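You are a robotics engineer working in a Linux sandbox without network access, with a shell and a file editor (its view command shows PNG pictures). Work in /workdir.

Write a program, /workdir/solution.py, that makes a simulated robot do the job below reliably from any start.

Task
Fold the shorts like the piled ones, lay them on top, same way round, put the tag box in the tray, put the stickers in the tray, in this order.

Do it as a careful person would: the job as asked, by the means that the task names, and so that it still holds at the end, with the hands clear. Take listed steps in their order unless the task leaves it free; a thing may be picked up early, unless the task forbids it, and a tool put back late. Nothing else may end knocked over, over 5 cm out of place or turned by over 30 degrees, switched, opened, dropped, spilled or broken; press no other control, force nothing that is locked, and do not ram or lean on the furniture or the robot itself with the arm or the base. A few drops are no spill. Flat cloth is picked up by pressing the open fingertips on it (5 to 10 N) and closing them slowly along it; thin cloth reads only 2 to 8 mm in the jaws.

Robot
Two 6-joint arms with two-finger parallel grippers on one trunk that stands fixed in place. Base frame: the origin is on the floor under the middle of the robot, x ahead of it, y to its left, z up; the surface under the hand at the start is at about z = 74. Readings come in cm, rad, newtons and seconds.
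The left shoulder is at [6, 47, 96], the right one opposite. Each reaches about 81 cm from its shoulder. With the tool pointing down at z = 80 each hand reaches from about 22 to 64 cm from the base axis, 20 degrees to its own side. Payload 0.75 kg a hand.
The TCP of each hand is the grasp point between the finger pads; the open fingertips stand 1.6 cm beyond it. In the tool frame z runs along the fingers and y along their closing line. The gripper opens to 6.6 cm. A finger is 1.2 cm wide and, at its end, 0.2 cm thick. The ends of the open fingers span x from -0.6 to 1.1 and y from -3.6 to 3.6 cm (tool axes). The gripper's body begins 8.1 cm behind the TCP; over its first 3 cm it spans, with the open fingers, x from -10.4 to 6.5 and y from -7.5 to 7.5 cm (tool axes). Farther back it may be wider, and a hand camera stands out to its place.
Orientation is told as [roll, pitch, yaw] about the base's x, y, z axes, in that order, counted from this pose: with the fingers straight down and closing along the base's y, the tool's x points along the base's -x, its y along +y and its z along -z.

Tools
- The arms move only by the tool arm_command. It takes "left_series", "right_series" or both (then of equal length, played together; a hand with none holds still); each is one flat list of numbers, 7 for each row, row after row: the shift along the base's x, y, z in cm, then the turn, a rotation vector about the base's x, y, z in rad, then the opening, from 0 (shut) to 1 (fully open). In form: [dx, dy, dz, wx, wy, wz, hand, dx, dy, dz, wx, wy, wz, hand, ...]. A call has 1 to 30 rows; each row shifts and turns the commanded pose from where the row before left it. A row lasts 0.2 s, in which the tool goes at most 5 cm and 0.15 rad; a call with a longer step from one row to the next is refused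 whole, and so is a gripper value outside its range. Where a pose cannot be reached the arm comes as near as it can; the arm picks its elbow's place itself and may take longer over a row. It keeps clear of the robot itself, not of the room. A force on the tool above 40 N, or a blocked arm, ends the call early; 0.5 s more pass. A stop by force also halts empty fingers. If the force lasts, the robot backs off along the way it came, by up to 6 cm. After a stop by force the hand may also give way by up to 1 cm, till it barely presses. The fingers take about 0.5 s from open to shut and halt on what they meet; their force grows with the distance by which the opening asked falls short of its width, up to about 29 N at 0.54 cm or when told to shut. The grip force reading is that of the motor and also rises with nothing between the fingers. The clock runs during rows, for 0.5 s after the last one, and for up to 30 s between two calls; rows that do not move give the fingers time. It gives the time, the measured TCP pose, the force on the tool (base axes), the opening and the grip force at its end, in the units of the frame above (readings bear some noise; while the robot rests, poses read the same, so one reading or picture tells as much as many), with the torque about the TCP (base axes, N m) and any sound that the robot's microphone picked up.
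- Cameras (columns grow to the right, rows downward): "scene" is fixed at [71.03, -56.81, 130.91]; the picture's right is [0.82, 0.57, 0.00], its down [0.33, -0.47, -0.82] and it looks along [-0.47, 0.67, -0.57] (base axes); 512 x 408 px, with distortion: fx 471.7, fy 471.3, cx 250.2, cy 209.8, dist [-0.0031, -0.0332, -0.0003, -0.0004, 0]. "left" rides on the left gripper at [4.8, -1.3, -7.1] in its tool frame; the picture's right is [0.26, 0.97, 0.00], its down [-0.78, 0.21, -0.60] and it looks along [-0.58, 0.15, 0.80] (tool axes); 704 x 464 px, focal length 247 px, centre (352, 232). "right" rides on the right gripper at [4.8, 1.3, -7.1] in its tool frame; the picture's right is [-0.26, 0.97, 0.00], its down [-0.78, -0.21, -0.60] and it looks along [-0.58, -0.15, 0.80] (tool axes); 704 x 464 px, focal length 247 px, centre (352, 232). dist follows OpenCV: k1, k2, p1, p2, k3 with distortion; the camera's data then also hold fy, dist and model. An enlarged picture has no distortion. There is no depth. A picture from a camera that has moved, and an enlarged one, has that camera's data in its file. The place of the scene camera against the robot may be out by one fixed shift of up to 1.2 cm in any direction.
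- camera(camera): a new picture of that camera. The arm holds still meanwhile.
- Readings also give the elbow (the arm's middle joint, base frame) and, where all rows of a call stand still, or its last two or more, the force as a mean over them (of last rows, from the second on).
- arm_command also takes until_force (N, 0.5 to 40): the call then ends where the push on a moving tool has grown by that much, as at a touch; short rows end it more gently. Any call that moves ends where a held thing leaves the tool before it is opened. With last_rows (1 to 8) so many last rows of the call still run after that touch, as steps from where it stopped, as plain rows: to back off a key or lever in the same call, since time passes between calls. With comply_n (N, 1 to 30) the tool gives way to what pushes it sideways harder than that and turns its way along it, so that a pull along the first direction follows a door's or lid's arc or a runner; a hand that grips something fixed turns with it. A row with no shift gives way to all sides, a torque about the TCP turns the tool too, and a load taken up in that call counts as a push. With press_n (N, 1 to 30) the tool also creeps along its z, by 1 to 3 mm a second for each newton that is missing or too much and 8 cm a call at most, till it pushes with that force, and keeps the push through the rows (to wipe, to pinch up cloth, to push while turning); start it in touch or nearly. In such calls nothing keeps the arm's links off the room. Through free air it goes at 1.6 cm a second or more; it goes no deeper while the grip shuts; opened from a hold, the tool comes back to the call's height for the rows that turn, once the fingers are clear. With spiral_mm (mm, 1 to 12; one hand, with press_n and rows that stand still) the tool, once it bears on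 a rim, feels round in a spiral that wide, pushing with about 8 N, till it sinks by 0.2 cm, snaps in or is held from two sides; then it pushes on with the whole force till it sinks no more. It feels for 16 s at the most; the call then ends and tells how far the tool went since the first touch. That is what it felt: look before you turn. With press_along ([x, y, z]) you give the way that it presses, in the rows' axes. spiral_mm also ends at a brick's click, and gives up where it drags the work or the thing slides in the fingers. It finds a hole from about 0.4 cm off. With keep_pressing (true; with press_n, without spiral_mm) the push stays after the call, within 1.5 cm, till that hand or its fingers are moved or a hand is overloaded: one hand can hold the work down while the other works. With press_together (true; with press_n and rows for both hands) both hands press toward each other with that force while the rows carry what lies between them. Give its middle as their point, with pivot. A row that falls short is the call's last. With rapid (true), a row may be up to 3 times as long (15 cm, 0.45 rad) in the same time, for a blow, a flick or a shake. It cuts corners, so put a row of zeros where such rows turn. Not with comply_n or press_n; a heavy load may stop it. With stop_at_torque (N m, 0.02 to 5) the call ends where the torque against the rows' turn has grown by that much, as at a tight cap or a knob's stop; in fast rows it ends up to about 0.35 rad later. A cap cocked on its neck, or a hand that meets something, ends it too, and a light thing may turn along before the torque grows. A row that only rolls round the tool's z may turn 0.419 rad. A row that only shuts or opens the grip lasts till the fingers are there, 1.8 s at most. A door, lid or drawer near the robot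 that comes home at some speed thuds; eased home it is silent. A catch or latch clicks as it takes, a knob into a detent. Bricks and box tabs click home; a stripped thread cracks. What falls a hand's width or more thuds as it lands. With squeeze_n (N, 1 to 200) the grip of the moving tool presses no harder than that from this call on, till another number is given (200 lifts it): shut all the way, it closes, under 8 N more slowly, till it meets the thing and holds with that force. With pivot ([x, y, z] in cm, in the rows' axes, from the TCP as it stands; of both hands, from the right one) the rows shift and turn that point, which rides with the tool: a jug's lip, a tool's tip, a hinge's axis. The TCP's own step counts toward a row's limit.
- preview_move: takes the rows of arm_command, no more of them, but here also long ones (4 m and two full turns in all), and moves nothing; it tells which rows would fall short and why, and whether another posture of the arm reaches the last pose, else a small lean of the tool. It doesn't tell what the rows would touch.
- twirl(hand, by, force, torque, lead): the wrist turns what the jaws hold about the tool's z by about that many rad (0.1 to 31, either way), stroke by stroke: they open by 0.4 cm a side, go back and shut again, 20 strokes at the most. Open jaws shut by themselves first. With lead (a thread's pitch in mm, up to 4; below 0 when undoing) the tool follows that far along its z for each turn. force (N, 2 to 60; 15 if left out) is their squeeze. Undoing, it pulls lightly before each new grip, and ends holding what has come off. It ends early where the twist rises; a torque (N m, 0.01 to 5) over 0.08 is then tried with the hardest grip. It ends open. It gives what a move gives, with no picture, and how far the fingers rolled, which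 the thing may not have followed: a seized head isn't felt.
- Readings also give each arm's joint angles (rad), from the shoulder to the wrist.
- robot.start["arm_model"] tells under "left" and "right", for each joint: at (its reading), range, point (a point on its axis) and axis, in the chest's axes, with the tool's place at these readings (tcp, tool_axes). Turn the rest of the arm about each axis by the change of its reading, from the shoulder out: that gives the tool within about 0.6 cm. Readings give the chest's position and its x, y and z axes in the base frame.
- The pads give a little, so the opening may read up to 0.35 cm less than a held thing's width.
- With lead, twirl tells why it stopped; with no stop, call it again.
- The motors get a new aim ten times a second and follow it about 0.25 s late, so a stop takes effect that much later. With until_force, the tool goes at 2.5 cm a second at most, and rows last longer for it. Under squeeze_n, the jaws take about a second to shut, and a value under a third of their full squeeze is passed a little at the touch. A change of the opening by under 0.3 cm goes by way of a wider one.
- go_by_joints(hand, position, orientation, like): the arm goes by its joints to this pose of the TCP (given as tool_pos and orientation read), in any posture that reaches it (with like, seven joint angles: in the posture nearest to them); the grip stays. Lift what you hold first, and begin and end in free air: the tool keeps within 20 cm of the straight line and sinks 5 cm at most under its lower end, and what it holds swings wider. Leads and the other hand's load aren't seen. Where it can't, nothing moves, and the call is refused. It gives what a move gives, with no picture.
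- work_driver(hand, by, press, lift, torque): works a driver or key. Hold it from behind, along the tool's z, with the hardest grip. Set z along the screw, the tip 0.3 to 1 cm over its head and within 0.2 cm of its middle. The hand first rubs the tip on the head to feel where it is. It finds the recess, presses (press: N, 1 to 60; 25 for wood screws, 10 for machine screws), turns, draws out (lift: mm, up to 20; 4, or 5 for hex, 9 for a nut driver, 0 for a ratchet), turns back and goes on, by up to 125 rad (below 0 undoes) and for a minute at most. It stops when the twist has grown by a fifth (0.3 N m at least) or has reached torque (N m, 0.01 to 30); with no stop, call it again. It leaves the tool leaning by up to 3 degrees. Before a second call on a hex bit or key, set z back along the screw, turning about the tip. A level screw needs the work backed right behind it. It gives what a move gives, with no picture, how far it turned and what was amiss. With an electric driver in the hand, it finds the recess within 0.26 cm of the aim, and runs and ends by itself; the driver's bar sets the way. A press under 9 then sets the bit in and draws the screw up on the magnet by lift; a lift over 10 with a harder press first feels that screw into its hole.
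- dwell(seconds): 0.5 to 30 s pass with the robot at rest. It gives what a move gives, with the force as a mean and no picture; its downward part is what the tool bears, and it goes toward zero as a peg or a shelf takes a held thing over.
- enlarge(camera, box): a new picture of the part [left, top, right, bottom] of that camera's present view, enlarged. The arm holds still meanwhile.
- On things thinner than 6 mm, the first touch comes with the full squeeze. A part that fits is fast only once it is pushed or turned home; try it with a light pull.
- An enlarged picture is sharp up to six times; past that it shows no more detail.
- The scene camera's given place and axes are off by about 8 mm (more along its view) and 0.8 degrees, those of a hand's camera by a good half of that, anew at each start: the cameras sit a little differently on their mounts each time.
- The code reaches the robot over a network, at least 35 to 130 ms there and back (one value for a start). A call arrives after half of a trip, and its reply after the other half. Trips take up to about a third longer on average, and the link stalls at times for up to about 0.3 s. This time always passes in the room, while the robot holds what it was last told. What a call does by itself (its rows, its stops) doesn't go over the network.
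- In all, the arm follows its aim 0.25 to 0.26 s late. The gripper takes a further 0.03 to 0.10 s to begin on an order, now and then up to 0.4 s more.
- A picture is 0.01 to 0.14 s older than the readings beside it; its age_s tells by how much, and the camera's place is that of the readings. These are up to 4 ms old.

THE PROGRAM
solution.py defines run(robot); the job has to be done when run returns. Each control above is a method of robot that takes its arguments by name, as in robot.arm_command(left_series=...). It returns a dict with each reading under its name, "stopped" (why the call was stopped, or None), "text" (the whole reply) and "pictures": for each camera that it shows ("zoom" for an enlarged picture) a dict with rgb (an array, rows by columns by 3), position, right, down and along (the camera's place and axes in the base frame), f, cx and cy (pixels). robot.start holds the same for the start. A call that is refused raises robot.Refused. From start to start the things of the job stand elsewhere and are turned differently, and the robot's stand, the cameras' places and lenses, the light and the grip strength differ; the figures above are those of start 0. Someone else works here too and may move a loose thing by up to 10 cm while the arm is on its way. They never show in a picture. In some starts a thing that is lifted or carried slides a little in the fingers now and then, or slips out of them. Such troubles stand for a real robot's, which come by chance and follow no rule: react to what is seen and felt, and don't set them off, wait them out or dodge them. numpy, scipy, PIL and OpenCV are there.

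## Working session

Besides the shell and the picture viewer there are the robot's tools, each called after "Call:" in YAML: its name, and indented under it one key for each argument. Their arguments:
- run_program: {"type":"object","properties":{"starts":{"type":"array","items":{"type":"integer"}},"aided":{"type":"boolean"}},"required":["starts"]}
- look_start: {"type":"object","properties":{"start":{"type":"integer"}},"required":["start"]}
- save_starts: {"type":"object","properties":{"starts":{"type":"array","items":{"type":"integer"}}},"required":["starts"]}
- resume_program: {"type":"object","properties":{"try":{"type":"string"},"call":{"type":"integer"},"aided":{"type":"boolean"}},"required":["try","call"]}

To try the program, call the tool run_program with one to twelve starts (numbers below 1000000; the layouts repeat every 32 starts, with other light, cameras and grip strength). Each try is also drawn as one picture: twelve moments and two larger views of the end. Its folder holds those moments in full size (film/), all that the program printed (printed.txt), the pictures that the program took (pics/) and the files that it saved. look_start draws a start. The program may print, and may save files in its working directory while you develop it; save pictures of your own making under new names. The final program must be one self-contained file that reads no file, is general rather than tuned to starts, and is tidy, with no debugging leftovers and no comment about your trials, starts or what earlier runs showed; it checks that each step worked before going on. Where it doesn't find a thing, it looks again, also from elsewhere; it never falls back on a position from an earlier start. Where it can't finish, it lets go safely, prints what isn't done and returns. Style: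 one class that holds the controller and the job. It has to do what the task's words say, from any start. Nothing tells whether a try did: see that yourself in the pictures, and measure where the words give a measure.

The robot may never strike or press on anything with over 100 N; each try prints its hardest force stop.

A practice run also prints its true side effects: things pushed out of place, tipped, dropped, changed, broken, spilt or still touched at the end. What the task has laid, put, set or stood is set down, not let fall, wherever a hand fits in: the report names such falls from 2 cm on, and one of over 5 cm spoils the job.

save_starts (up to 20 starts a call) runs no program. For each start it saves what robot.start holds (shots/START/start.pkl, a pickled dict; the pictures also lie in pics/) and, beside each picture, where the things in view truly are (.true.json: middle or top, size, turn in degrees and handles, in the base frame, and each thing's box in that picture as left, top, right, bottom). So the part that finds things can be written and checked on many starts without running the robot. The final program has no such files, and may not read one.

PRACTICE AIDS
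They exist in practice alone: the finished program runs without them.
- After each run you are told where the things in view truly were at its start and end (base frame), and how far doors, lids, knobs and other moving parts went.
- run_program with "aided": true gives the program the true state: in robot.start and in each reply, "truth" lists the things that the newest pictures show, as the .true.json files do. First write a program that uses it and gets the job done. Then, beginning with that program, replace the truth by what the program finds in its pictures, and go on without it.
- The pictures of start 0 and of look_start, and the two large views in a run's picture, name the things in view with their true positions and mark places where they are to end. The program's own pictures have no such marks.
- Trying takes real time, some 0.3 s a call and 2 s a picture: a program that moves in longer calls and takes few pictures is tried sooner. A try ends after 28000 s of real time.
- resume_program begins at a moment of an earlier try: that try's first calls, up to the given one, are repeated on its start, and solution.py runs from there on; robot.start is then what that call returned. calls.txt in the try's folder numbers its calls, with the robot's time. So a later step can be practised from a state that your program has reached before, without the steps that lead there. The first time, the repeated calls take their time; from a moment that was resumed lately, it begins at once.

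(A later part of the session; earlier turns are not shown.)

```bash
cd /workdir && cat src/a_core.py src/z_end.py && cat all.sh mk2.py ends.py una.py
```

```text
"""Fold the shorts like the piled ones, stack them, then put the tag box and stickers in the tray.

Lengths are in cm and angles in degrees unless noted. Hand poses are those of the fingertips.
"""
import cv2
import numpy as np
from scipy import ndimage, optimize
from scipy.spatial import cKDTree
from scipy.spatial.transform import Rotation

HANDS = ("left", "right")
UP = np.array([0.0, 0.0, 1.0])
TIP = 1.6                       # fingertips beyond the TCP
FULL_WIDTH = 6.6                # jaws wide open
ROW_LIMITS = (4.9, 0.147)       # longest shift and turn (rad) of a row
NEAREST = 27.0                  # least x at which a low hand is clear of the robot's bench
HIDDEN, BARE, CLOTH, TRAY = range(4)  # pixel labels
CELL = 0.25                     # side of a cell of the top view
MAP_X = np.arange(0, 110, CELL)
MAP_Y = np.arange(-125, 75, CELL)
# Spread of an arm's unknown errors: six joint zeros, its base's place, its camera's turn and place.
ERROR_SPREAD = np.r_[np.radians([0.8, 0.6, 0.6, 3, 1.5, 3]), [0.5] * 3, np.radians([0.4] * 3), [0.15] * 3]
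SIZES = {"tag box": (7.0, 4.5, 2.8), "stickers": (5.4, 5.4, 2.6)}
TRAY_RIM, TRAY_FLOOR = 4.0, 0.4


def attitude(yaw=0.0, lean=0.0, bank=0.0):
    """Fingers down, closing across the direction `yaw` and leaning toward it; `bank` raises the left one."""
    return Rotation.from_euler("ZXY", [yaw, bank, -lean], degrees=True)


def pointing(turn):
    return turn.apply(-UP)


def heading(yaw):
    return np.array([np.cos(np.radians(yaw)), np.sin(np.radians(yaw))])


def bearing(vector):
    return float(np.degrees(np.arctan2(vector[1], vector[0])))


def wrap(angle, period=360):
    return (angle + period / 2) % period - period / 2


def place(pose, points):
    """Table coordinates of points given in the plane frame pose = (x, y, yaw)."""
    return np.asarray(points, float) @ np.array([heading(pose[2]), heading(pose[2] + 90)]) + pose[:2]


def relative(pose, points):
    """The inverse of place."""
    return (np.asarray(points, float) - pose[:2]) @ np.array([heading(pose[2]), heading(pose[2] + 90)]).T


def farthest(points, direction):
    return points[np.argmax(points @ direction)]


def centroid(outline):
    moments = cv2.moments(outline.astype(np.float32))
    return np.array([moments["m10"], moments["m01"]]) / moments["m00"]


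def normals(outline, span=3):
    """Outward normals of a counter-clockwise outline."""
    along = np.roll(outline, -span, 0) - np.roll(outline, span, 0)
    return along[:, ::-1] * [1, -1] / (np.linalg.norm(along, axis=1, keepdims=True) + 1e-9)


class FoldingJob:
    """The controller of both arms, the vision and the steps of the job."""

    def __init__(self, robot):
        self.robot = robot
        self.reply = robot.start
        self.table = 74.0
        self.errors = {hand: np.zeros(len(ERROR_SPREAD)) for hand in HANDS}
        self.shoulder, self.aim, self.goal, self.opening = {}, {}, {}, {}
        for hand in HANDS:
            model = robot.start["arm_model"][hand]
            joints = np.array([model["point"][i] for i in (1, 3, 5)] + [model["tcp"]])
            self.shoulder[hand] = joints[0] + robot.start["chest position"]
            self.upper_arm, self.forearm, self.wrist_length = np.linalg.norm(np.diff(joints, axis=0), axis=1)
            self.opening[hand] = min(1.0, robot.start[hand + "_gripper_width"] / FULL_WIDTH)
            self.take_up(hand)

    # ------------------------------------------------------------------ kinematics

    def posture(self, hand, tcp, turn):
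        """The places of the elbow and the wrist for a pose of the TCP."""
        wrist = tcp - self.wrist_length * pointing(turn)
        span = wrist - self.shoulder[hand]
        length = np.linalg.norm(span)
        cosine = (self.upper_arm ** 2 + length ** 2 - self.forearm ** 2) / (2 * self.upper_arm * length)
        rise = np.arcsin(span[2] / length) + np.arccos(min(cosine, 1.0))
        upper = np.r_[heading(bearing(span)) * np.cos(rise), np.sin(rise)]
        return self.shoulder[hand] + self.upper_arm * upper, wrist

    def reaches(self, hand, tip, turn):
        """Whether the pose leaves the shoulder, elbow and wrist joints some room."""
        high = tip[2] > self.table + 30
        tcp, turn = self.corrected(hand, tip - TIP * pointing(turn), turn, -1)
        elbow, wrist = self.posture(hand, tcp, turn)
        return (np.linalg.norm(wrist - self.shoulder[hand]) < self.upper_arm + self.forearm - (2.5 if high else 0.8)
                and elbow[2] - self.shoulder[hand][2] > self.upper_arm * np.sin(0.21)
                and (wrist - elbow) @ pointing(turn) > self.forearm * np.cos(2.1))

    def outward(self, hand, point):
        return bearing(np.asarray(point[:2]) - self.shoulder[hand][:2])

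    def distance(self, hand, point):
        return np.linalg.norm(np.asarray(point[:2]) - self.shoulder[hand][:2])

    def tilts(self, hand, point):
        """Ever larger turns that lean the fingers away from the shoulder."""
        axis = np.r_[heading(self.outward(hand, point) - 90), 0]
        return (Rotation.from_rotvec(np.radians(lean) * axis) for lean in range(75))

    def leaned(self, hand, tip, turn):
        """The attitude, leaned as far as reaching the place needs."""
        for tilt in self.tilts(hand, tip):
            if self.reaches(hand, tip, tilt * turn):
                return tilt * turn
        raise RuntimeError(f"the {hand} hand cannot reach {np.round(tip)}")

    def level_pose(self, hand, tip, yaw, least=0, bank=0):
        """The yaw nearest to a given one, and the least lean, to press on a place with both fingertips."""
        outward = self.outward(hand, tip)
        sign = 1 if abs(wrap(yaw - outward)) < 90 else -1
        for turned in yaw + np.linspace(0, wrap(outward - yaw, 180), 16):
            for lean in range(least, 48):
                if self.reaches(hand, tip - 0.8 * UP, attitude(turned, sign * lean, bank)):
                    return turned, sign * lean
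        raise RuntimeError(f"the {hand} hand cannot press at {np.round(tip)}")

    def can_press(self, hand, xy):
        yaw = self.outward(hand, xy)
        return any(self.reaches(hand, np.r_[xy, self.table], attitude(yaw, lean)) for lean in range(45))

    def spot(self, hand, xy, height, yaw, least=0):
        tip = np.r_[xy, self.table + height]
        return tip, attitude(*self.level_pose(hand, tip, yaw, least))

    def sensitivity(self, hand, tcp, turn, point, camera=False):
        """How each of the arm's errors turns (rows 0-2) and shifts (rows 3-5) a point of the hand."""
        elbow, wrist = self.posture(hand, tcp, turn)
        shoulder, fingers = self.shoulder[hand], pointing(turn)
        across = np.r_[heading(bearing(wrist - shoulder) + 90), 0]
        forearm = (wrist - elbow) / np.linalg.norm(wrist - elbow)
        bend = np.cross(forearm, fingers)
        axes = np.array([UP, across, across, forearm, bend / np.linalg.norm(bend), fingers])
        matrix = np.zeros((6, len(ERROR_SPREAD)))
        matrix[:3, :6] = axes.T
        matrix[3:, :6] = np.cross(axes, point - np.array([shoulder, shoulder, elbow, wrist, wrist, wrist])).T
        matrix[3:, 6:9] = np.eye(3)
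        if camera:
            matrix[:3, 9:12] = matrix[3:, 12:] = turn.as_matrix()
        return matrix

    def corrected(self, hand, tcp, turn, sign=1):
        """The true pose for a pose as the arm reads it; with sign -1 the other way round."""
        error = sign * self.sensitivity(hand, tcp, turn, tcp) @ self.errors[hand]
        return tcp + error[3:], Rotation.from_rotvec(error[:3]) * turn

    def reading(self, hand):
        return (np.array(self.reply[hand + "_tool_pos"], float),
                Rotation.from_euler("xyz", self.reply[hand + "_orientation"]))

    def pose(self, hand):
        tcp, turn = self.corrected(hand, *self.reading(hand))
        return tcp + TIP * pointing(turn), turn

    def width(self, hand):
        return self.reply[hand + "_gripper_width"]

    # ------------------------------------------------------------------ motion

    def take_up(self, hand):
        """Go on from where the hand has got to."""
        self.aim[hand] = self.reading(hand)
        self.goal[hand] = self.pose(hand)

    def rows(self, hand, waypoints, step=4.0, opening=None):
        """Rows (tip, attitude, opening) from the present goal through waypoints (tip, attitude)."""
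        track = []
        for (start, start_turn), (end, end_turn) in zip([self.goal[hand], *waypoints], waypoints):
            swing = (end_turn * start_turn.inv()).as_rotvec()
            count = int(max(np.linalg.norm(end - start) / step, np.linalg.norm(swing) / 0.12)) + 1
            for part in np.arange(1, count + 1) / count:
                tip = start + (end - start) * part
                track.append((tip, self.leaned(hand, tip, Rotation.from_rotvec(swing * part) * start_turn),
                              self.opening[hand] if opening is None else opening))
        return track

    def step_to(self, hand, tip, turn):
        """The pose to command for a true pose, and the shift and turn from the present command."""
        aim = self.corrected(hand, tip - TIP * pointing(turn), turn, -1)
        return aim, np.r_[aim[0] - self.aim[hand][0], (aim[1] * self.aim[hand][1].inv()).as_rotvec()]

    def play(self, tracks, **options):
        """Send the rows of one or both hands; False if they did not all run."""
        series = {hand + "_series": [] for hand in tracks}
        total = 0
        for index in range(max(len(track) for track in tracks.values())):
            steps = {}
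            for hand, track in tracks.items():
                tip, turn, self.opening[hand] = track[min(index, len(track) - 1)]
                self.goal[hand] = tip, turn
                self.aim[hand], steps[hand] = self.step_to(hand, tip, turn)
            parts = int(np.max(np.linalg.norm(np.reshape([*steps.values()], (-1, 2, 3)), axis=2) / ROW_LIMITS)) + 1
            total += parts
            for hand, step in steps.items():
                series[hand + "_series"] += np.r_[step / parts, self.opening[hand]].tolist() * parts
        for first in range(0, total, 30):
            self.reply = self.robot.arm_command(
                **{name: numbers[7 * first:7 * (first + 30)] for name, numbers in series.items()}, **options)
            if self.reply["stopped"] or "out of reach" in self.reply["text"]:
                for hand in tracks:
                    self.take_up(hand)
                return False
        if "press_n" in options:
            for hand in tracks:
                self.aim[hand][0][2] = self.reading(hand)[0][2]
                self.goal[hand] = np.r_[self.goal[hand][0][:2], self.pose(hand)[0][2]], self.goal[hand][1]
        return True

    def possible(self, hand, tip, turn):
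        """Whether the robot would take up the pose, its own body considered."""
        row = np.r_[self.step_to(hand, tip, self.leaned(hand, tip, turn))[1], self.opening[hand]].tolist()
        return "fall short" not in self.robot.preview_move(**{hand + "_series": row})["text"]

    def move(self, hand, *waypoints, step=4.0, opening=None, **options):
        return self.play({hand: self.rows(hand, waypoints, step, opening)}, **options)

    def hold(self, hands, count, opening=None, **options):
        """Rows that stand still, to press or to work the fingers."""
        return self.play({hand: [(*self.goal[hand], self.opening[hand] if opening is None else opening)] * count
                          for hand in hands}, **options)

    def settle(self, *hands):
        """Steer out what the soft joints have fallen short by."""
        for _ in range(3):
            off = []
            for hand in hands:
                (tip, turn), (goal_tip, goal_turn) = self.pose(hand), self.goal[hand]
                shift = np.clip(tip - goal_tip, -2, 2)
                swing = np.clip((turn * goal_turn.inv()).as_rotvec(), -0.07, 0.07)
                if np.linalg.norm(shift) > 0.35 or np.linalg.norm(swing) > 0.03:
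                    aim, aim_turn = self.aim[hand]
                    self.aim[hand] = aim + 0.8 * shift, Rotation.from_rotvec(0.6 * swing) * aim_turn
                    off.append(hand)
            if not off:
                return
            self.hold(off, 1)

    def travel(self, hand, tip, turn, opening=None):
        """Go through free air, passing well above everything on the table."""
        start, start_turn = self.goal[hand]
        clear = self.table + 13
        waypoints = [(np.r_[start[:2], clear], start_turn)] if start[2] < clear else []
        if tip[2] < clear:
            waypoints.append((np.r_[tip[:2], clear], turn))
        if not self.move(hand, *waypoints, (tip, turn), opening=opening):
            self.move(hand, (np.r_[tip[:2], max(tip[2], clear)], turn), (tip, turn), opening=opening)

    def press(self, hands, force):
        """Press the fingertips down until they sink no more."""
        for count in (10, 5, 5, 5, 5, 5):
            before = [self.pose(hand)[0][2] for hand in hands]
            self.hold(hands, count, press_n=force, press_along=[0, 0, -1])
            if all(z - self.pose(hand)[0][2] < 0.1 for hand, z in zip(hands, before)):
                return

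    def touch_down(self, spots, opening, force):
        """Set the open fingertips of each hand on its spot (tip, attitude) and press."""
        for hand, (tip, turn) in spots.items():
            self.travel(hand, tip + 2 * UP, turn, opening)
        self.settle(*spots)
        self.press(list(spots), force)

    def gripping(self, *hands):
        return all(self.opening[hand] == 0 and self.width(hand) > 0.1 for hand in hands)

    def gather(self, hands, force):
        """Shut the pressing fingers slowly; after a stop, go on at the same place."""
        places = {hand: self.goal[hand] for hand in hands}
        for _ in range(3):
            closing = {hand: [(*self.goal[hand], self.opening[hand] * part) for part in (0.75, 0.5, 0.25, 0, 0)]
                       for hand in hands}
            if self.play(closing, press_n=force, press_along=[0, 0, -1]):
                break
            for hand, (tip, turn) in places.items():
                self.goal[hand] = np.r_[tip[:2], self.goal[hand][0][2]], turn
                self.opening[hand] = np.clip(self.width(hand) / FULL_WIDTH, 0, 1)
            self.press(hands, force)
        self.hold(hands, 2, opening=0)

    def pinch(self, spots, opening, force):
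        """Gather the cloth under each hand between its fingers; a hand that misses tries again."""
        for extra in (0, 1, 2):
            self.touch_down(spots, min(1, opening + 0.15 * extra), force + extra)
            self.gather(list(spots), force + extra)
            spots = {hand: spot for hand, spot in spots.items() if not self.gripping(hand)}
            if not spots:
                return
            self.let_go(spots)
        raise RuntimeError("the fingers got no hold of the cloth")

    def let_go(self, hands, opening=0.6, back=3.0):
        """Open, draw back along the fingers and rise."""
        self.hold(hands, 2, opening=opening)
        tracks = {}
        for hand in hands:
            tip, turn = self.goal[hand]
            free = tip - back * pointing(turn)
            tracks[hand] = self.rows(hand, [(free, turn), (free + 7 * UP, turn)], step=2)
        self.play(tracks)



def run(robot):
    FoldingJob(robot).run()
date; python3 rep.py $1 | grep -v "held thing" | sed 's/.*OUT/ OUT/;s/{} A.*pk/pk/' | tr '\n' ' ' | sed 's/start/\nstart/g;s/far.left.near.right//g' | cut -c1-170; echo; python3 dstat.py $1 $1; python3 gap.py $1 2>&1 | grep -v "^\[" | head -13; python3 lastv.py $1
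# mk2.py experiment.py [try call]
import sys,pickle,glob
K={tuple(pickle.load(open(f,'rb'))['pictures']['scene']['position'].round(2).tolist()):int(f.split('/')[1]) for f in glob.glob('shots/*/start.pkl')}
import json
K.update({tuple(round(x,2) for x in json.load(open(f))['position']):int(f.split('start')[1].split('/')[0]) for f in glob.glob('runs/0[34]*/pics/000_scene.json')})
s=''.join(open(f).read() for f in sorted(glob.glob('src/[a-y]_*.py')))+open('dev.py').read()
s+=f"KEYS={K}\ndef which(robot):\n    p=robot.start['pictures']['scene']['position']\n    return KEYS[min(KEYS,key=lambda k:np.linalg.norm(p-k))]\n"
s+=f"STATE={(open(f'runs/{sys.argv[2]}/state{sys.argv[3]}.pkl','rb').read().hex(),int(sys.argv[3])) if len(sys.argv)>2 else ()}\n"
s+=open(sys.argv[1]).read()
compile(s,'solution.py','exec');open('solution.py','w').write(s)

import re
used=set(re.findall(r'self\.(\w+)',s));have=set(re.findall(r'def (\w+)',s))|{n for l in s.split('\n') if ' = ' in l for n in re.findall(r'self\.(\w+)',l.split(' = ')[0])}
print('undefined:',used-have-{'P'})
# hem0, hem1, waist0, waist1, neck (x y), copied from the replies
ENDS={
'040_start101':"46.7 -86.1 49.0 -89.0 57.3 -78.3 54.0 -77.7 57.1 -59.2",
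'040_start102':"47.0 -93.5 47.3 -94.7 54.3 -82.6 52.6 -81.5 53.2 -63.2",
'040_start103':"49.0 -87.7 50.9 -88.3 57.7 -75.8 54.0 -75.2 54.5 -56.8",
'040_start104':"41.8 -98.1 42.8 -96.0 49.5 -85.3 47.9 -88.0 48.5 -69.4",
'040_start105':"52.1 -81.1 51.5 -83.2 57.5 -72.1 55.1 -72.4 58.3 -53.9",
'040_start106':"49.1 -96.7 49.6 -97.8 56.6 -85.9 54.0 -87.1 54.8 -68.8",
'040_start107':"40.4 -88.6 42.1 -92.0 51.7 -80.8 50.0 -79.2 53.1 -61.3",
'040_start108':"47.6 -95.3 49.5 -96.6 54.6 -84.9 52.6 -85.6 53.0 -66.6",
'040_start109':"43.6 -93.8 45.3 -94.9 52.4 -84.1 50.3 -82.8 52.2 -64.8",
'040_start110':"51.5 -100.4 53.4 -100.4 58.9 -87.1 56.2 -87.8 53.9 -69.7",
'040_start111':"48.3 -101.5 49.1 -102.8 56.0 -91.1 54.1 -91.5 55.6 -72.7",
'040_start113':"55.0 -95.9 56.4 -95.9 61.1 -86.2 58.3 -88.1 59.3 -69.2",
}
from off import *
import os
from ends import ENDS
np.set_printoptions(precision=1)
PILES=pickle.load(open('piles.pkl','rb'))
def load(name):
    k=int(name.split('start')[1]);j=FoldingJob(Rb(k));V=[];base={h:j.reading(h) for h in HANDS};j.reply=dict(j.reply);n=0
    for f in sorted(glob.glob(f'runs/{name}/pics/*.png')):
        h=f[:-4].split('_')[-1]
        if h not in HANDS: continue
        v={a:np.array(b) if isinstance(b,list) else b for a,b in json.load(open(f[:-4]+'.json')).items()};v['rgb']=cv2.imread(f)[...,::-1].copy()
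        p=j.robot.start['pictures'][h];t,R=base[h];A=lambda q:np.array([q['right'],q['down'],q['along']]).T;D=Rotation.from_matrix(A(v)@A(p).T)
        j.reply.update({h+'_tool_pos':v['position']+D.apply(t-p['position']),h+'_orientation':(D*R).as_euler('xyz'),h+'_gripper_width':6.6*(len(V)<2 or len(V)%2)})
        V.append(dict(j.snap(h,v),file=f))
    for h in HANDS: j.find_mount(h,V[:20])
    j.calibrate(V[:20]);R=[v for v in V[20:] if v['hand']=='right'];j.W=[R[i:i+4] for i in range(0,len(R),4)];j.V=V
    P=PILES[k%32][0];j.true=np.r_[P['centre'][:2],P['yaw']+90];j.pile_height=3.3
    o=j.cloth_near(V[12:14]+j.W[0],2.8,j.true[:2]);j.pile,j.pile_size=j.boxed(o);j.pile_shape=relative(j.pile,o)
    return j
def one(name):
    j=load(name);W=j.W[-1];im,px=ortho(j,[W[i] for i in(2,3,0,1)],j.true,(42,46),4,10,name)
    cv2.polylines(im,[px(place(j.true,np.array([[1,1],[1,-1],[-1,-1],[-1,1]])*[13.9,15.85]))],True,(0,255,0),1)
    cv2.polylines(im,[px(place(j.pile,j.pile_shape))],True,(255,255,0),1)
    own=relative(j.pile,j.cloth_near(W,4.3,j.pile[:2]));o=[name,'seen overhang far/left/near/right',np.r_[own.max(0),-own.min(0)]-np.tile(j.pile_size/2,2)]
    if name in ENDS:
        E=np.array(ENDS[name].split(),float).reshape(-1,2);c=relative(j.true,E);o+=['true far/left/right',np.r_[c.max(0),-c[:,1].min()]-[13.9,15.85,15.85]]
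    print(*o,flush=True);return im
if __name__=='__main__':
    import multiprocessing as mp
    N=[d[5:] for r in sys.argv[1:] for d in sorted(glob.glob(f'runs/{r}*'))]
    tile([one(n) for n in N],'view/t.png',min(len(N),4 if len(N)>10 else 5),440 if len(N)>10 else 380)
```

```bash
cd /workdir && cat src/d_fold.py
```

```text
    # ------------------------------------------------------------------ folding

    def observe(self, point, height):
        """Look at a point of the shorts' frame for their outline, where it lies free on the table."""
        centre = place(self.lie, point)
        outline = self.cloth_near(self.watch(centre), height, centre)
        free = (np.abs(relative(self.pile, outline)) > self.pile_size / 2 + 2.5).any(1)
        if self.lie[0] < self.first_lie[0] - 1:
            free &= outline[:, 0] > self.first_lie[0] + 2
        if free.sum() < 100:
            raise RuntimeError("the shorts are not in sight")
        return outline[free]

    def shove(self, way, turn, force):
        """Take the pressing right hand, and the cloth under it, a given way over the table.

        On a long way the soft arm stretches under its own push, so the hand aims that much nearer.
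        """
        wanted = self.pose("right")[0][:2] + way
        for _ in range(3):
            lacking = wanted - self.pose("right")[0][:2]
            if np.linalg.norm(lacking) < 0.3:
                return
            stretch = 0.16 * max(force - 4, 0) if np.linalg.norm(lacking) > 15 else 0
            tip = self.goal["right"][0] + np.r_[lacking - stretch * heading(self.outward("right", wanted)), 0]
            self.move("right", (tip, turn), step=1.5, press_n=force, press_along=[0, 0, -1])

    def slide(self, target, point, height, force=4, lead=0.0):
        """Press on a point of the shorts' frame and draw them whole to a pose, turning `lead` beyond it."""
        ends = [np.r_[place(frame, point), self.table + height] for frame in (self.lie, target)]
        outward = self.outward("right", max(ends, key=lambda tip: self.distance("right", tip)))
        yaws = outward + np.array([-0.5, 0.5]) * wrap(target[2] + lead - self.lie[2])
        lean = max(self.level_pose("right", tip, yaw)[1] for tip, yaw in zip(ends, yaws))
        self.touch_down({"right": (ends[0], attitude(yaws[0], lean))}, 1, force)
        self.shove((ends[1] - ends[0])[:2], attitude(yaws[1], lean), force)
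        self.let_go(["right"], 1, back=0)
        self.lie = target

    def turn_over(self, corner, yaw, end, crease, arc):
        """Pinch a corner, carry it over a crease of that direction and lay it down; False if it slipped."""
        start = np.r_[corner, self.table + 0.5]
        yaw, lean = self.level_pose("right", start, yaw)
        self.pinch({"right": (start, attitude(yaw, lean))}, 0.65, 6)
        start, turn = self.goal["right"]
        end, end_turn = self.spot("right", end, 2, 2 * crease - yaw)
        swing = (end_turn * turn.inv()).as_rotvec()
        way = [(start + (end - start) * (1 - np.cos(angle)) / 2 + np.array(arc) * np.sin(angle),
                Rotation.from_rotvec(swing * angle / np.pi) * turn) for angle in np.linspace(0, np.pi, 21)[1:]]
        self.move("right", *way, step=3)
        self.settle("right")
        return self.gripping("right")

    def stroke(self, way, rise=0.0):
        """Half open the right hand and lay the pinched cloth flat with the trailing finger."""
        self.hold(["right"], 2, opening=0.5)
        tip, turn = self.goal["right"]
        self.move("right", (tip + np.r_[way, rise], turn), step=1)

    def bring_waist_near(self, corner):
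        """Slide the flat shorts toward the robot till the right hand reaches that corner."""
        target = self.lie.copy()
        while self.distance("right", place(target, corner)) > 70.5:
            target[0] -= 0.5
        if target[0] < self.lie[0] - 0.6:
            self.slide(target, [0.56 * self.length, 0], 0.4)
        self.lie = self.register(self.shape, self.observe([0.6 * self.length, 0], 0.5), self.lie)[0]

    def find_right_half(self):
        """Follow the shorts by their lower half; gives the outline in their frame."""
        outline = self.observe([0.55 * self.length, -5], 0.5)
        own = relative(self.lie, outline)
        lower = (own[:, 1] < -8) & ((own[:, 0] < self.length - 8) | (own[:, 1] > 5 - self.waist_width))
        self.lie = self.register(self.shape, outline[lower], self.lie)[0]
        return relative(self.lie, outline)

    def fold_waist(self):
        """Lay the left end of the waistband on the right one."""
        corner = [self.length - 2.5, self.waist_width - 1.2]
        for _ in range(3):
            self.bring_waist_near(corner)
            end = place(self.lie, [self.length - 0.5, 1.9 - self.waist_width])
            self.turn_over(place(self.lie, corner), self.lie[2] + 25, end, self.lie[2], (-2, 0, 14))
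            self.let_go(["right"])
            own = self.find_right_half()
            self.loose_corner = farthest(own, [0, 1])
            if own[own[:, 0] > self.length - 4, 1].max() < 5:
                return
        raise RuntimeError("the waistband did not stay folded")

    def make_room_for_leg(self):
        """Draw the hem back onto the table and away from the pile, keeping the loose corner in reach."""
        for lacking in np.linspace(0, 1, 9):
            target = np.r_[max(self.first_lie[0] + 2 - 4 * lacking, NEAREST), self.first_lie[1] + 5 - 2.5 * lacking, 0]
            if self.distance("right", place(target, self.loose_corner)) < 72:
                break
        self.slide(target, [0.6 * self.length, -7], 1)
        self.loose_corner = farthest(self.find_right_half(), [0, 1])

    def find_half(self):
        """Follow the shorts once folded lengthwise; gives how far their outline sticks out."""
        outline = self.observe(centroid(self.half_shape), 1.2)
        self.lie, misses = self.register(self.half_shape, outline, self.lie)
        return misses.max()

    def fold_leg(self):
        """Lay the left leg on the right one."""
        self.make_room_for_leg()
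        end_edge = bearing([self.length, self.hem_width - self.waist_width])
        for _ in range(3):
            edge = bearing([self.length, -self.waist_width] - self.loose_corner)
            corner = place(self.lie, place(np.r_[self.loose_corner, edge], [0.8, -1.2]))
            if self.turn_over(corner, 15, place(self.lie, [1.2, -self.hem_width - 1.2]),
                              self.lie[2] + (edge + end_edge) / 2, (0, 0, 14)):
                self.stroke(2.8 * heading(self.lie[2] - 120))
            self.let_go(["right"], 0.5)
            if self.find_half() < 4:
                return
            self.loose_corner = farthest(self.find_right_half(), [0, 1])
            if self.loose_corner[1] < 8:
                break
        raise RuntimeError("the legs do not lie on each other")

    def tuck_points(self):
        """Where the hands take the cross fold, which leaves the top as long as the pile."""
        line = self.length - self.pile_size[0] + 0.35 - 0.05 * np.clip(self.lie[1], -10, 5)
        edge = self.half_shape[np.abs(self.half_shape[:, 0] - line) < 1, 1].min()
        return [line, -5], [line, edge + 5]

    def bring_between_hands(self):
        """Slide the half-folded shorts to where both hands reach the cross fold."""
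        target = np.r_[self.first_lie[0] + 2, min(self.first_lie[1] + self.hem_width - 2, 5), 0]
        while self.distance("left", place(target, self.tuck_points()[0])) > 69:
            target[0] -= 0.5
        for _ in range(3):
            self.slide(target, centroid(self.half_shape) + [1.2, 0], 1)
            self.find_half()
            if max(map(self.distance, HANDS, place(self.lie, self.tuck_points()))) < 71.5:
                return
        raise RuntimeError("the shorts did not come within reach of both hands")

    def carry_fold(self, spots, *way):
        """Take both hands from their spots through steps (ahead, up); False if one lost the cloth."""
        shifts = [np.r_[ahead * heading(self.lie[2]), up] for ahead, up in way]
        self.play({hand: [(tip + shift, self.leaned(hand, tip + shift, turn), 0) for shift in shifts]
                   for hand, (tip, turn) in spots.items()})
        return self.gripping(*HANDS)

    def tuck_legs(self):
        """Lift the shorts by the cross fold till the legs hang, then lay the top down over them."""
        for _ in range(3):
            self.bring_between_hands()
            spots = {hand: self.spot(hand, place(self.lie, point), 1, self.lie[2] + yaw, 20)
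                     for hand, point, yaw in zip(HANDS, self.tuck_points(), (-90, 90))}
            self.pinch(spots, 1, 8)
            end = max(self.first_lie[0], NEAREST) + 1 - spots["left"][0][0]
            top = end + 29
            while top > end + 22 and self.distance("left", spots["left"][0] + [top, 0, 0]) > 74:
                top -= 0.5
            way = np.vstack([np.linspace((0, 0), (top, 25), 18)[1:], np.linspace((top, 25), (top - 3, 18.5), 5)[1:],
                             np.linspace((top - 3, 18.5), (end, 1.5), 19)[1:]])
            if self.carry_fold(spots, *way[:4]):
                break
            self.carry_fold(spots, *way[2::-1])
            self.let_go(HANDS, 0.7)
            self.park("left")
            self.find_half()
        else:
            raise RuntimeError("the cross fold slipped from the fingers")
        if not self.carry_fold(spots, *way[4:]):
            self.carry_fold(spots, way[-1])
        self.let_go(HANDS, 0.7)
        self.park("left")
        middle = (spots["left"][0] + spots["right"][0])[:2] / 2
        self.lie = np.r_[middle + (end + self.pile_size[0] / 2) * heading(self.lie[2]), self.lie[2]]
        self.measure_packet()

    def measure_packet(self):
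        """The folded shorts' frame is the one in which the pile's outline fits theirs."""
        outline = self.observe([0, 0], 1.5)
        self.lie = self.register(self.pile_shape, outline, self.boxed(outline)[0])[0]
        self.packet_shape = relative(self.lie, outline)
        if np.abs(np.ptp(self.packet_shape, axis=0) - self.pile_size).max() > 6:
            raise RuntimeError("the shorts did not fold to the size of the piled ones")

    def balance_point(self):
        """The point of the packet at which a pull does not turn it."""
        return centroid(self.packet_shape) + [-0.5, 0.6]

    def shift_packet(self, target):
        """Slide the packet to a pose, pressing as near to its middle as the hand reaches."""
        middle = self.balance_point()
        reach = 71.5 - np.clip(0.2 * (abs(target[2] - self.lie[2]) - 4), 0, 2)
        lever = max(0, *(self.distance("right", place(pose, middle)) - reach for pose in (self.lie, target)))
        lag = 0.08 * lever ** 2 * np.clip(relative(self.lie, target[:2])[1] / 30, -1, 1)
        point = middle - lever * heading(self.outward("right", target) - target[2])
        self.slide(target, point, 1.2, min(6 + lever, 12), lag)
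        self.lie = self.register(self.packet_shape, self.observe([0, 0], 1.5), target)[0]

    def spread_points(self):
        """A place on the waistband beyond the legs, and one on the legs beside the top."""
        return place(self.lie, [self.packet_shape.max(0) - [4.4, 3.2],
                                farthest(self.packet_shape, [0.5, -1]) + [-3.5, 3.5]])

    def spread_packet(self, by):
        """Hold the waistband down and slide the legs away from it, so that the cross fold turns."""
        points = self.spread_points()
        for hand, point in zip(HANDS, points):
            self.touch_down({hand: self.spot(hand, point, 1, self.outward(hand, point))}, 0.3, 4)
        self.shove(by * heading(bearing(points[1] - points[0])), self.goal["right"][1], 4)
        self.let_go(HANDS, 0.3, back=0)
        self.park("left")
        self.measure_packet()

    def square_packet(self):
        """Draw legs that lie turned inward out again, till the packet is as wide as half the shorts."""
        near_left = [max(self.first_lie[0], NEAREST - 2) - 1.5, min(self.first_lie[1] + self.hem_width - 0.5, 5)]
        for _ in range(3):
            lacking = self.hem_width - np.ptp(self.packet_shape[:, 1])
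            if lacking < 0.3:
                return
            if all(map(self.can_press, HANDS, self.spread_points())):
                self.spread_packet(min(lacking + 0.7, 3))
            else:
                self.shift_packet(np.r_[near_left + self.pile_size * [0.5, -0.5], 0])
```

```bash
cd /workdir && cat src/b_vision.py src/c_survey.py
```

```text
    # ------------------------------------------------------------------ vision

    def snap(self, hand, picture=None):
        """A picture of a hand's camera, with its pixels labelled and its pose's sensitivity."""
        view = dict(picture or self.robot.camera(camera=hand)["pictures"][hand], hand=hand)
        view["sensitivity"] = self.sensitivity(hand, *self.reading(hand), np.array(view["position"]), camera=True)
        view.update(tool=self.reading(hand), open=self.width(hand) > FULL_WIDTH - 0.15)
        view["smooth"] = cv2.GaussianBlur(view["rgb"].astype(np.float32), (0, 0), 0.8)
        red, green, blue = view["smooth"].transpose(2, 0, 1)
        cloth = (red - green > 0.15 * (red + green + 40)) & (green - blue < 0.5 * (red - green))
        bright = green > 0.5 * np.percentile(green, 97)
        yellow = green - blue > 0.18 * (green + blue + 60)
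        view["labels"] = np.select([cloth, yellow, bright], [CLOTH, TRAY, BARE], HIDDEN).astype(np.uint8)
        return view

    def look(self, hand, xy, distance, yaw=0):
        """Two views with the fingers pointing at a place: the open ones show what the shut ones hide."""
        for tilt in self.tilts(hand, xy):
            tip, turn = np.r_[xy, self.table] + tilt.apply(distance * UP), tilt * attitude(yaw)
            if self.reaches(hand, tip, turn):
                break
        else:
            tip, turn = np.r_[xy, self.table + distance], attitude(yaw)
        self.travel(hand, tip, turn, opening=0)
        views = [self.snap(hand)]
        self.hold([hand], 1, opening=1)
        return views + [self.snap(hand)]

    def watch(self, centre):
        """Views that together show a garment around a place."""
        side = 1 if self.outward("right", centre) > 0 else -1
        return self.look("right", centre + [2, -10 * side], 34, 75 * side) + self.look("right", centre + [-12, 2], 40)

    def camera_pose(self, view):
        """The true place of a view's camera and its axes (right, down, along)."""
        error = view["sensitivity"] @ self.errors[view["hand"]]
        axes = Rotation.from_rotvec(error[:3]).apply([view["right"], view["down"], view["along"]])
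        return view["position"] + error[3:], axes

    def project(self, view, points):
        eye, axes = self.camera_pose(view)
        seen = (points - eye) @ axes.T
        return view["f"] * seen[..., :2] / np.maximum(seen[..., 2:], 1e-3) + [view["cx"] - 0.5, view["cy"] - 0.5]

    def unproject(self, view, pixels, height):
        """Where the rays through pixels meet the plane at a height above the table."""
        eye, axes = self.camera_pose(view)
        rays = (np.asarray(pixels) + 0.5 - [view["cx"], view["cy"]]) / view["f"] @ axes[:2] + axes[2]
        return eye + rays * (self.table + height - eye[2]) / np.minimum(rays[..., 2:], -0.05)

    def top_view(self, views, height, kind=CLOTH):
        """The cells at a height that show this kind of surface in some view and another in none."""
        cells = np.stack(np.broadcast_arrays(MAP_X[None], MAP_Y[:, None], self.table + height), -1)
        labels = np.array([cv2.remap(view["labels"], np.clip(self.project(view, cells), -9, 9999).astype(np.float32),
                                     None, cv2.INTER_NEAREST) for view in views])
        mask = (labels == kind).any(0) & np.isin(labels, (kind, HIDDEN)).all(0)
        return cv2.morphologyEx(mask.astype(np.uint8), cv2.MORPH_OPEN, np.ones((3, 3), np.uint8))

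    @staticmethod
    def outlines(mask):
        """Counter-clockwise outlines of the larger patches of a top view, the largest first."""
        contours = cv2.findContours(mask, cv2.RETR_EXTERNAL, cv2.CHAIN_APPROX_NONE)[0]
        found = []
        for contour in sorted(contours, key=cv2.contourArea, reverse=True):
            if cv2.contourArea(contour) * CELL ** 2 > 150:
                line = ndimage.gaussian_filter1d(contour[::-1, 0] * CELL + [MAP_X[0], MAP_Y[0]], 1, axis=0, mode="wrap")
                found.append(line + CELL / 2 * normals(line))
        return found

    def cloth_near(self, views, height, point):
        found = self.outlines(self.top_view(views, height))
        if not found:
            raise RuntimeError("the shorts are not in sight")
        return min(found, key=lambda line: np.linalg.norm(line.mean(0) - point))

    @staticmethod
    def cloth_edges(view):
        """Pixels where cloth borders on the bare table, each with a pixel just outside it."""
        found = [np.zeros((0, 2, 2))]
        bare = (view["labels"] == BARE).astype(np.uint8)
        for contour in cv2.findContours((view["labels"] == CLOTH).astype(np.uint8), cv2.RETR_EXTERNAL,
                                        cv2.CHAIN_APPROX_NONE)[0]:
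            if len(contour) > 150:
                line = ndimage.gaussian_filter1d(contour[::-1, 0].astype(float), 1.2, axis=0, mode="wrap")
                out = normals(line)
                keep = ndimage.map_coordinates(bare, (line + 4 * out).T[::-1], order=0) > 0
                found.append(np.stack([line + 0.5 * out, line + 0.5 * out + out[:, ::-1] * [-1, 1]], 1)[keep])
        return np.concatenate(found)

    def find_mount(self, hand, views):
        """Find how far a camera sits off its given place from where it sees the fingertips' corners."""
        views = [view for view in views if view["hand"] == hand and view["open"]]
        dark = np.all([view["labels"] == HIDDEN for view in views], 0)
        fingers = np.argwhere(ndimage.binary_opening(dark, iterations=2))[:, ::-1]
        view = views[-1]
        tcp, turn = view["tool"]
        tips = tcp + turn.apply([[-0.85, side * FULL_WIDTH / 2, -TIP] for side in (-1, 1)])
        seen = []
        for tip, other in (tips, tips[::-1]):
            pixel = self.project(view, tip)
            inward = bearing(self.project(view, other) - pixel)
            side = bearing(self.project(view, tip - turn.apply([1, 0, 0])) - pixel)
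            near = fingers[np.linalg.norm(fingers - pixel, axis=1) < 45]
            seen.append(farthest(near, heading(side + 45 * np.sign(wrap(inward - side)))) if len(near) else pixel)

        def misses(shift):
            self.errors[hand][-3:] = shift
            return np.r_[(self.project(view, tips) - seen).ravel(), 2 * shift]

        self.errors[hand][-3:] = optimize.least_squares(misses, np.zeros(3)).x

    def calibrate(self, views):
        """Find the arms' errors that make the edges of the flat cloth agree between all views."""
        size = len(ERROR_SPREAD)
        edges = [(view, pixels) for view in views for pixels in [self.cloth_edges(view)] if len(pixels) > 50]
        prior = np.tile(ERROR_SPREAD, 2) ** -2.0
        assumed = np.concatenate([self.errors[hand] for hand in HANDS])
        for gate in np.geomspace(8, 0.4, 24):
            clouds = []
            for view, pixels in edges:
                eye = self.camera_pose(view)[0]
                point, ahead = self.unproject(view, pixels, 0.5).transpose(1, 0, 2)
                along = (ahead - point)[:, :2]
                out = along[:, ::-1] * [1, -1] / np.linalg.norm(along, axis=1, keepdims=True)
                ray = point - eye
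                pull = np.c_[out, -(out * ray[:, :2]).sum(1) / ray[:, 2]]
                slope = np.zeros((len(point), 2 * size))
                first = HANDS.index(view["hand"]) * size
                slope[:, first:first + size] = np.c_[np.cross(ray, pull), pull] @ view["sensitivity"]
                near = np.linalg.norm(ray, axis=1) < -2.2 * ray[:, 2]
                clouds.append((np.c_[point[:, :2], 2 * gate * out][near], out[near], slope[near]))
            misses, slopes = [], []
            for i, (keys, out, slope) in enumerate(clouds):
                tree = cKDTree(keys)
                for other_keys, _, other_slope in clouds[:i]:
                    gap, index = tree.query(other_keys[::2], distance_upper_bound=gate + 0.2)
                    hit, index = np.isfinite(gap), index[np.isfinite(gap)]
                    misses.append(((other_keys[::2][hit] - keys[index])[:, :2] * out[index]).sum(1))
                    slopes.append(other_slope[::2][hit] - slope[index])
            misses, slopes = np.concatenate(misses), np.concatenate(slopes)
            weights = 1 / (misses ** 2 + (gate / 3) ** 2) / 300
            errors = np.concatenate([self.errors[hand] for hand in HANDS])
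            errors -= np.linalg.solve(slopes.T * weights @ slopes + np.diag(prior),
                                      slopes.T @ (weights * misses) + prior * (errors - assumed))
            self.errors = dict(zip(HANDS, errors.reshape(2, -1)))
        for hand in HANDS:
            tcp, turn = self.corrected(hand, *self.aim[hand])
            self.goal[hand] = tcp + TIP * pointing(turn), turn

    @staticmethod
    def register(shape, outline, pose):
        """The plane pose near a first guess that lays a shape's outline on a seen outline."""
        pose, tree, out = np.array(pose, float), cKDTree(shape), normals(shape)
        for scale in np.geomspace(6, 0.7, 20):
            points = relative(pose, outline)
            index = tree.query(points)[1]
            misses = ((points - shape[index]) * out[index]).sum(1)
            slopes = np.c_[out[index], points[:, 0] * out[index, 1] - points[:, 1] * out[index, 0]]
            weights = 1 / np.hypot(misses, scale)
            change = np.linalg.lstsq(slopes * weights[:, None], misses * weights, rcond=None)[0]
            pose = np.r_[place(pose, change[:2]), pose[2] + np.degrees(change[2])]
        return pose, misses

    # ------------------------------------------------------------------ survey

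    def park(self, hand):
        side = 1 if hand == "left" else -1
        self.travel(hand, np.array([32, 40 * side, self.table + 36]), attitude())

    def survey(self):
        """Calibrate both arms on the flat shorts, then measure the shorts and the pile."""
        views = [self.snap(hand, self.robot.start["pictures"][hand]) for hand in HANDS]
        self.park("left")
        for y in (-25, -55, 0):
            views += self.look("right", (30, y), 44)
            found = self.outlines(self.top_view(views[-2:], 0.5))
            if found:
                break
        else:
            raise RuntimeError("no shorts were found")
        corner = np.array([found[0][:, 0].min(), (found[0][:, 1].min() + found[0][:, 1].max()) / 2])
        stations = {"right": ((12, 12, 22, 0), (30, 0, 22, 0), (24, 0, 36, -80), (24, -20, 36, 70), (8, -24, 44, 0)),
                    "left": ((4, 30, 40, 0), (20, 26, 32, -85), (8, 26, 20, -30))}
        seen = {hand: [view for ahead, aside, height, yaw in places
                       for view in self.look(hand, corner + [ahead, aside], height, yaw)]
                for hand, places in stations.items()}
        self.park("left")
        for hand in HANDS:
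            self.find_mount(hand, views + seen[hand])
        self.calibrate(views + seen["right"] + seen["left"])
        self.measure_shorts(self.cloth_near(views[2:] + seen["right"], 0.5, found[0].mean(0)))
        self.measure_pile(seen["right"][-2:])

    def measure_shorts(self, outline):
        """Their frame starts between the hems and runs along the middle seam to the waist."""
        hull = cv2.convexHull(outline.astype(np.float32))
        depth = np.array([cv2.pointPolygonTest(hull, tuple(point), True) for point in outline])
        outline, depth = np.roll(outline, -depth.argmax(), 0), np.roll(depth, -depth.argmax())
        pose = np.r_[outline[0], bearing(outline[0] - outline[depth > 0.3 * depth[0]].mean(0))]
        pose = (pose + self.register((relative(pose, outline) * [1, -1])[::-1], outline, pose)[0]) / 2
        pose[:2] = place(pose, [np.percentile(relative(pose, outline)[:, 0], 8), 0])
        self.lie, self.shape = pose, relative(pose, outline)
        self.first_lie = pose.copy()
        self.length = np.percentile(self.shape[:, 0], 94)
        self.hem_width = np.ptp(self.shape[:, 1]) / 2
        self.waist_width = np.ptp(self.shape[self.shape[:, 0] > self.length - 2, 1]) / 2
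        side = self.shape[:np.argmax((self.shape[:, 1] > 0) & (self.shape[:, 0] > self.length - 3))]
        self.half_shape = np.vstack([side, np.linspace(side[-1], side[0], 100)[1:-1]])

    def measure_pile(self, overview):
        """Its outline by sight, its height by a light touch."""
        middle = place(self.lie, self.shape.mean(0))
        found = [line for line in self.outlines(self.top_view(overview, 2))
                 if np.linalg.norm(line.mean(0) - middle) > 25]
        centre = found[0].mean(0) if found else middle + [0, -1.5 * self.hem_width]
        views = overview + self.watch(centre)
        centre = self.cloth_near(views, 2, centre).mean(0)
        if np.linalg.norm(centre - middle) < 25:
            raise RuntimeError("the pile was not found")
        self.touch_down({"right": self.spot("right", centre, 5, self.outward("right", centre))}, 1, 3)
        self.pile_height = self.pose("right")[0][2] - self.table
        self.let_go(["right"], 1)
        outline = self.cloth_near(views, self.pile_height - 0.5, centre)
        self.pile, self.pile_size = self.boxed(outline)
        self.pile_shape = relative(self.pile, outline)

    @staticmethod
    def boxed(outline):
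        """The pose and size of the rectangle round an outline, squared to its near, left and far sides."""
        yaw = wrap(cv2.minAreaRect(outline.astype(np.float32))[2], 90)
        facing = wrap(np.degrees(np.arctan2(*normals(outline, 6).T[::-1])) - yaw)
        square = (np.abs(wrap(facing, 90)) < 15) & (np.abs(facing + 90) > 45)
        yaw += wrap(facing[square], 90).sum() / (square.sum() + 1)
        own = relative(np.array([0, 0, yaw]), outline)
        return np.r_[place(np.array([0, 0, yaw]), (own.min(0) + own.max(0)) / 2), yaw], np.ptp(own, axis=0)
```

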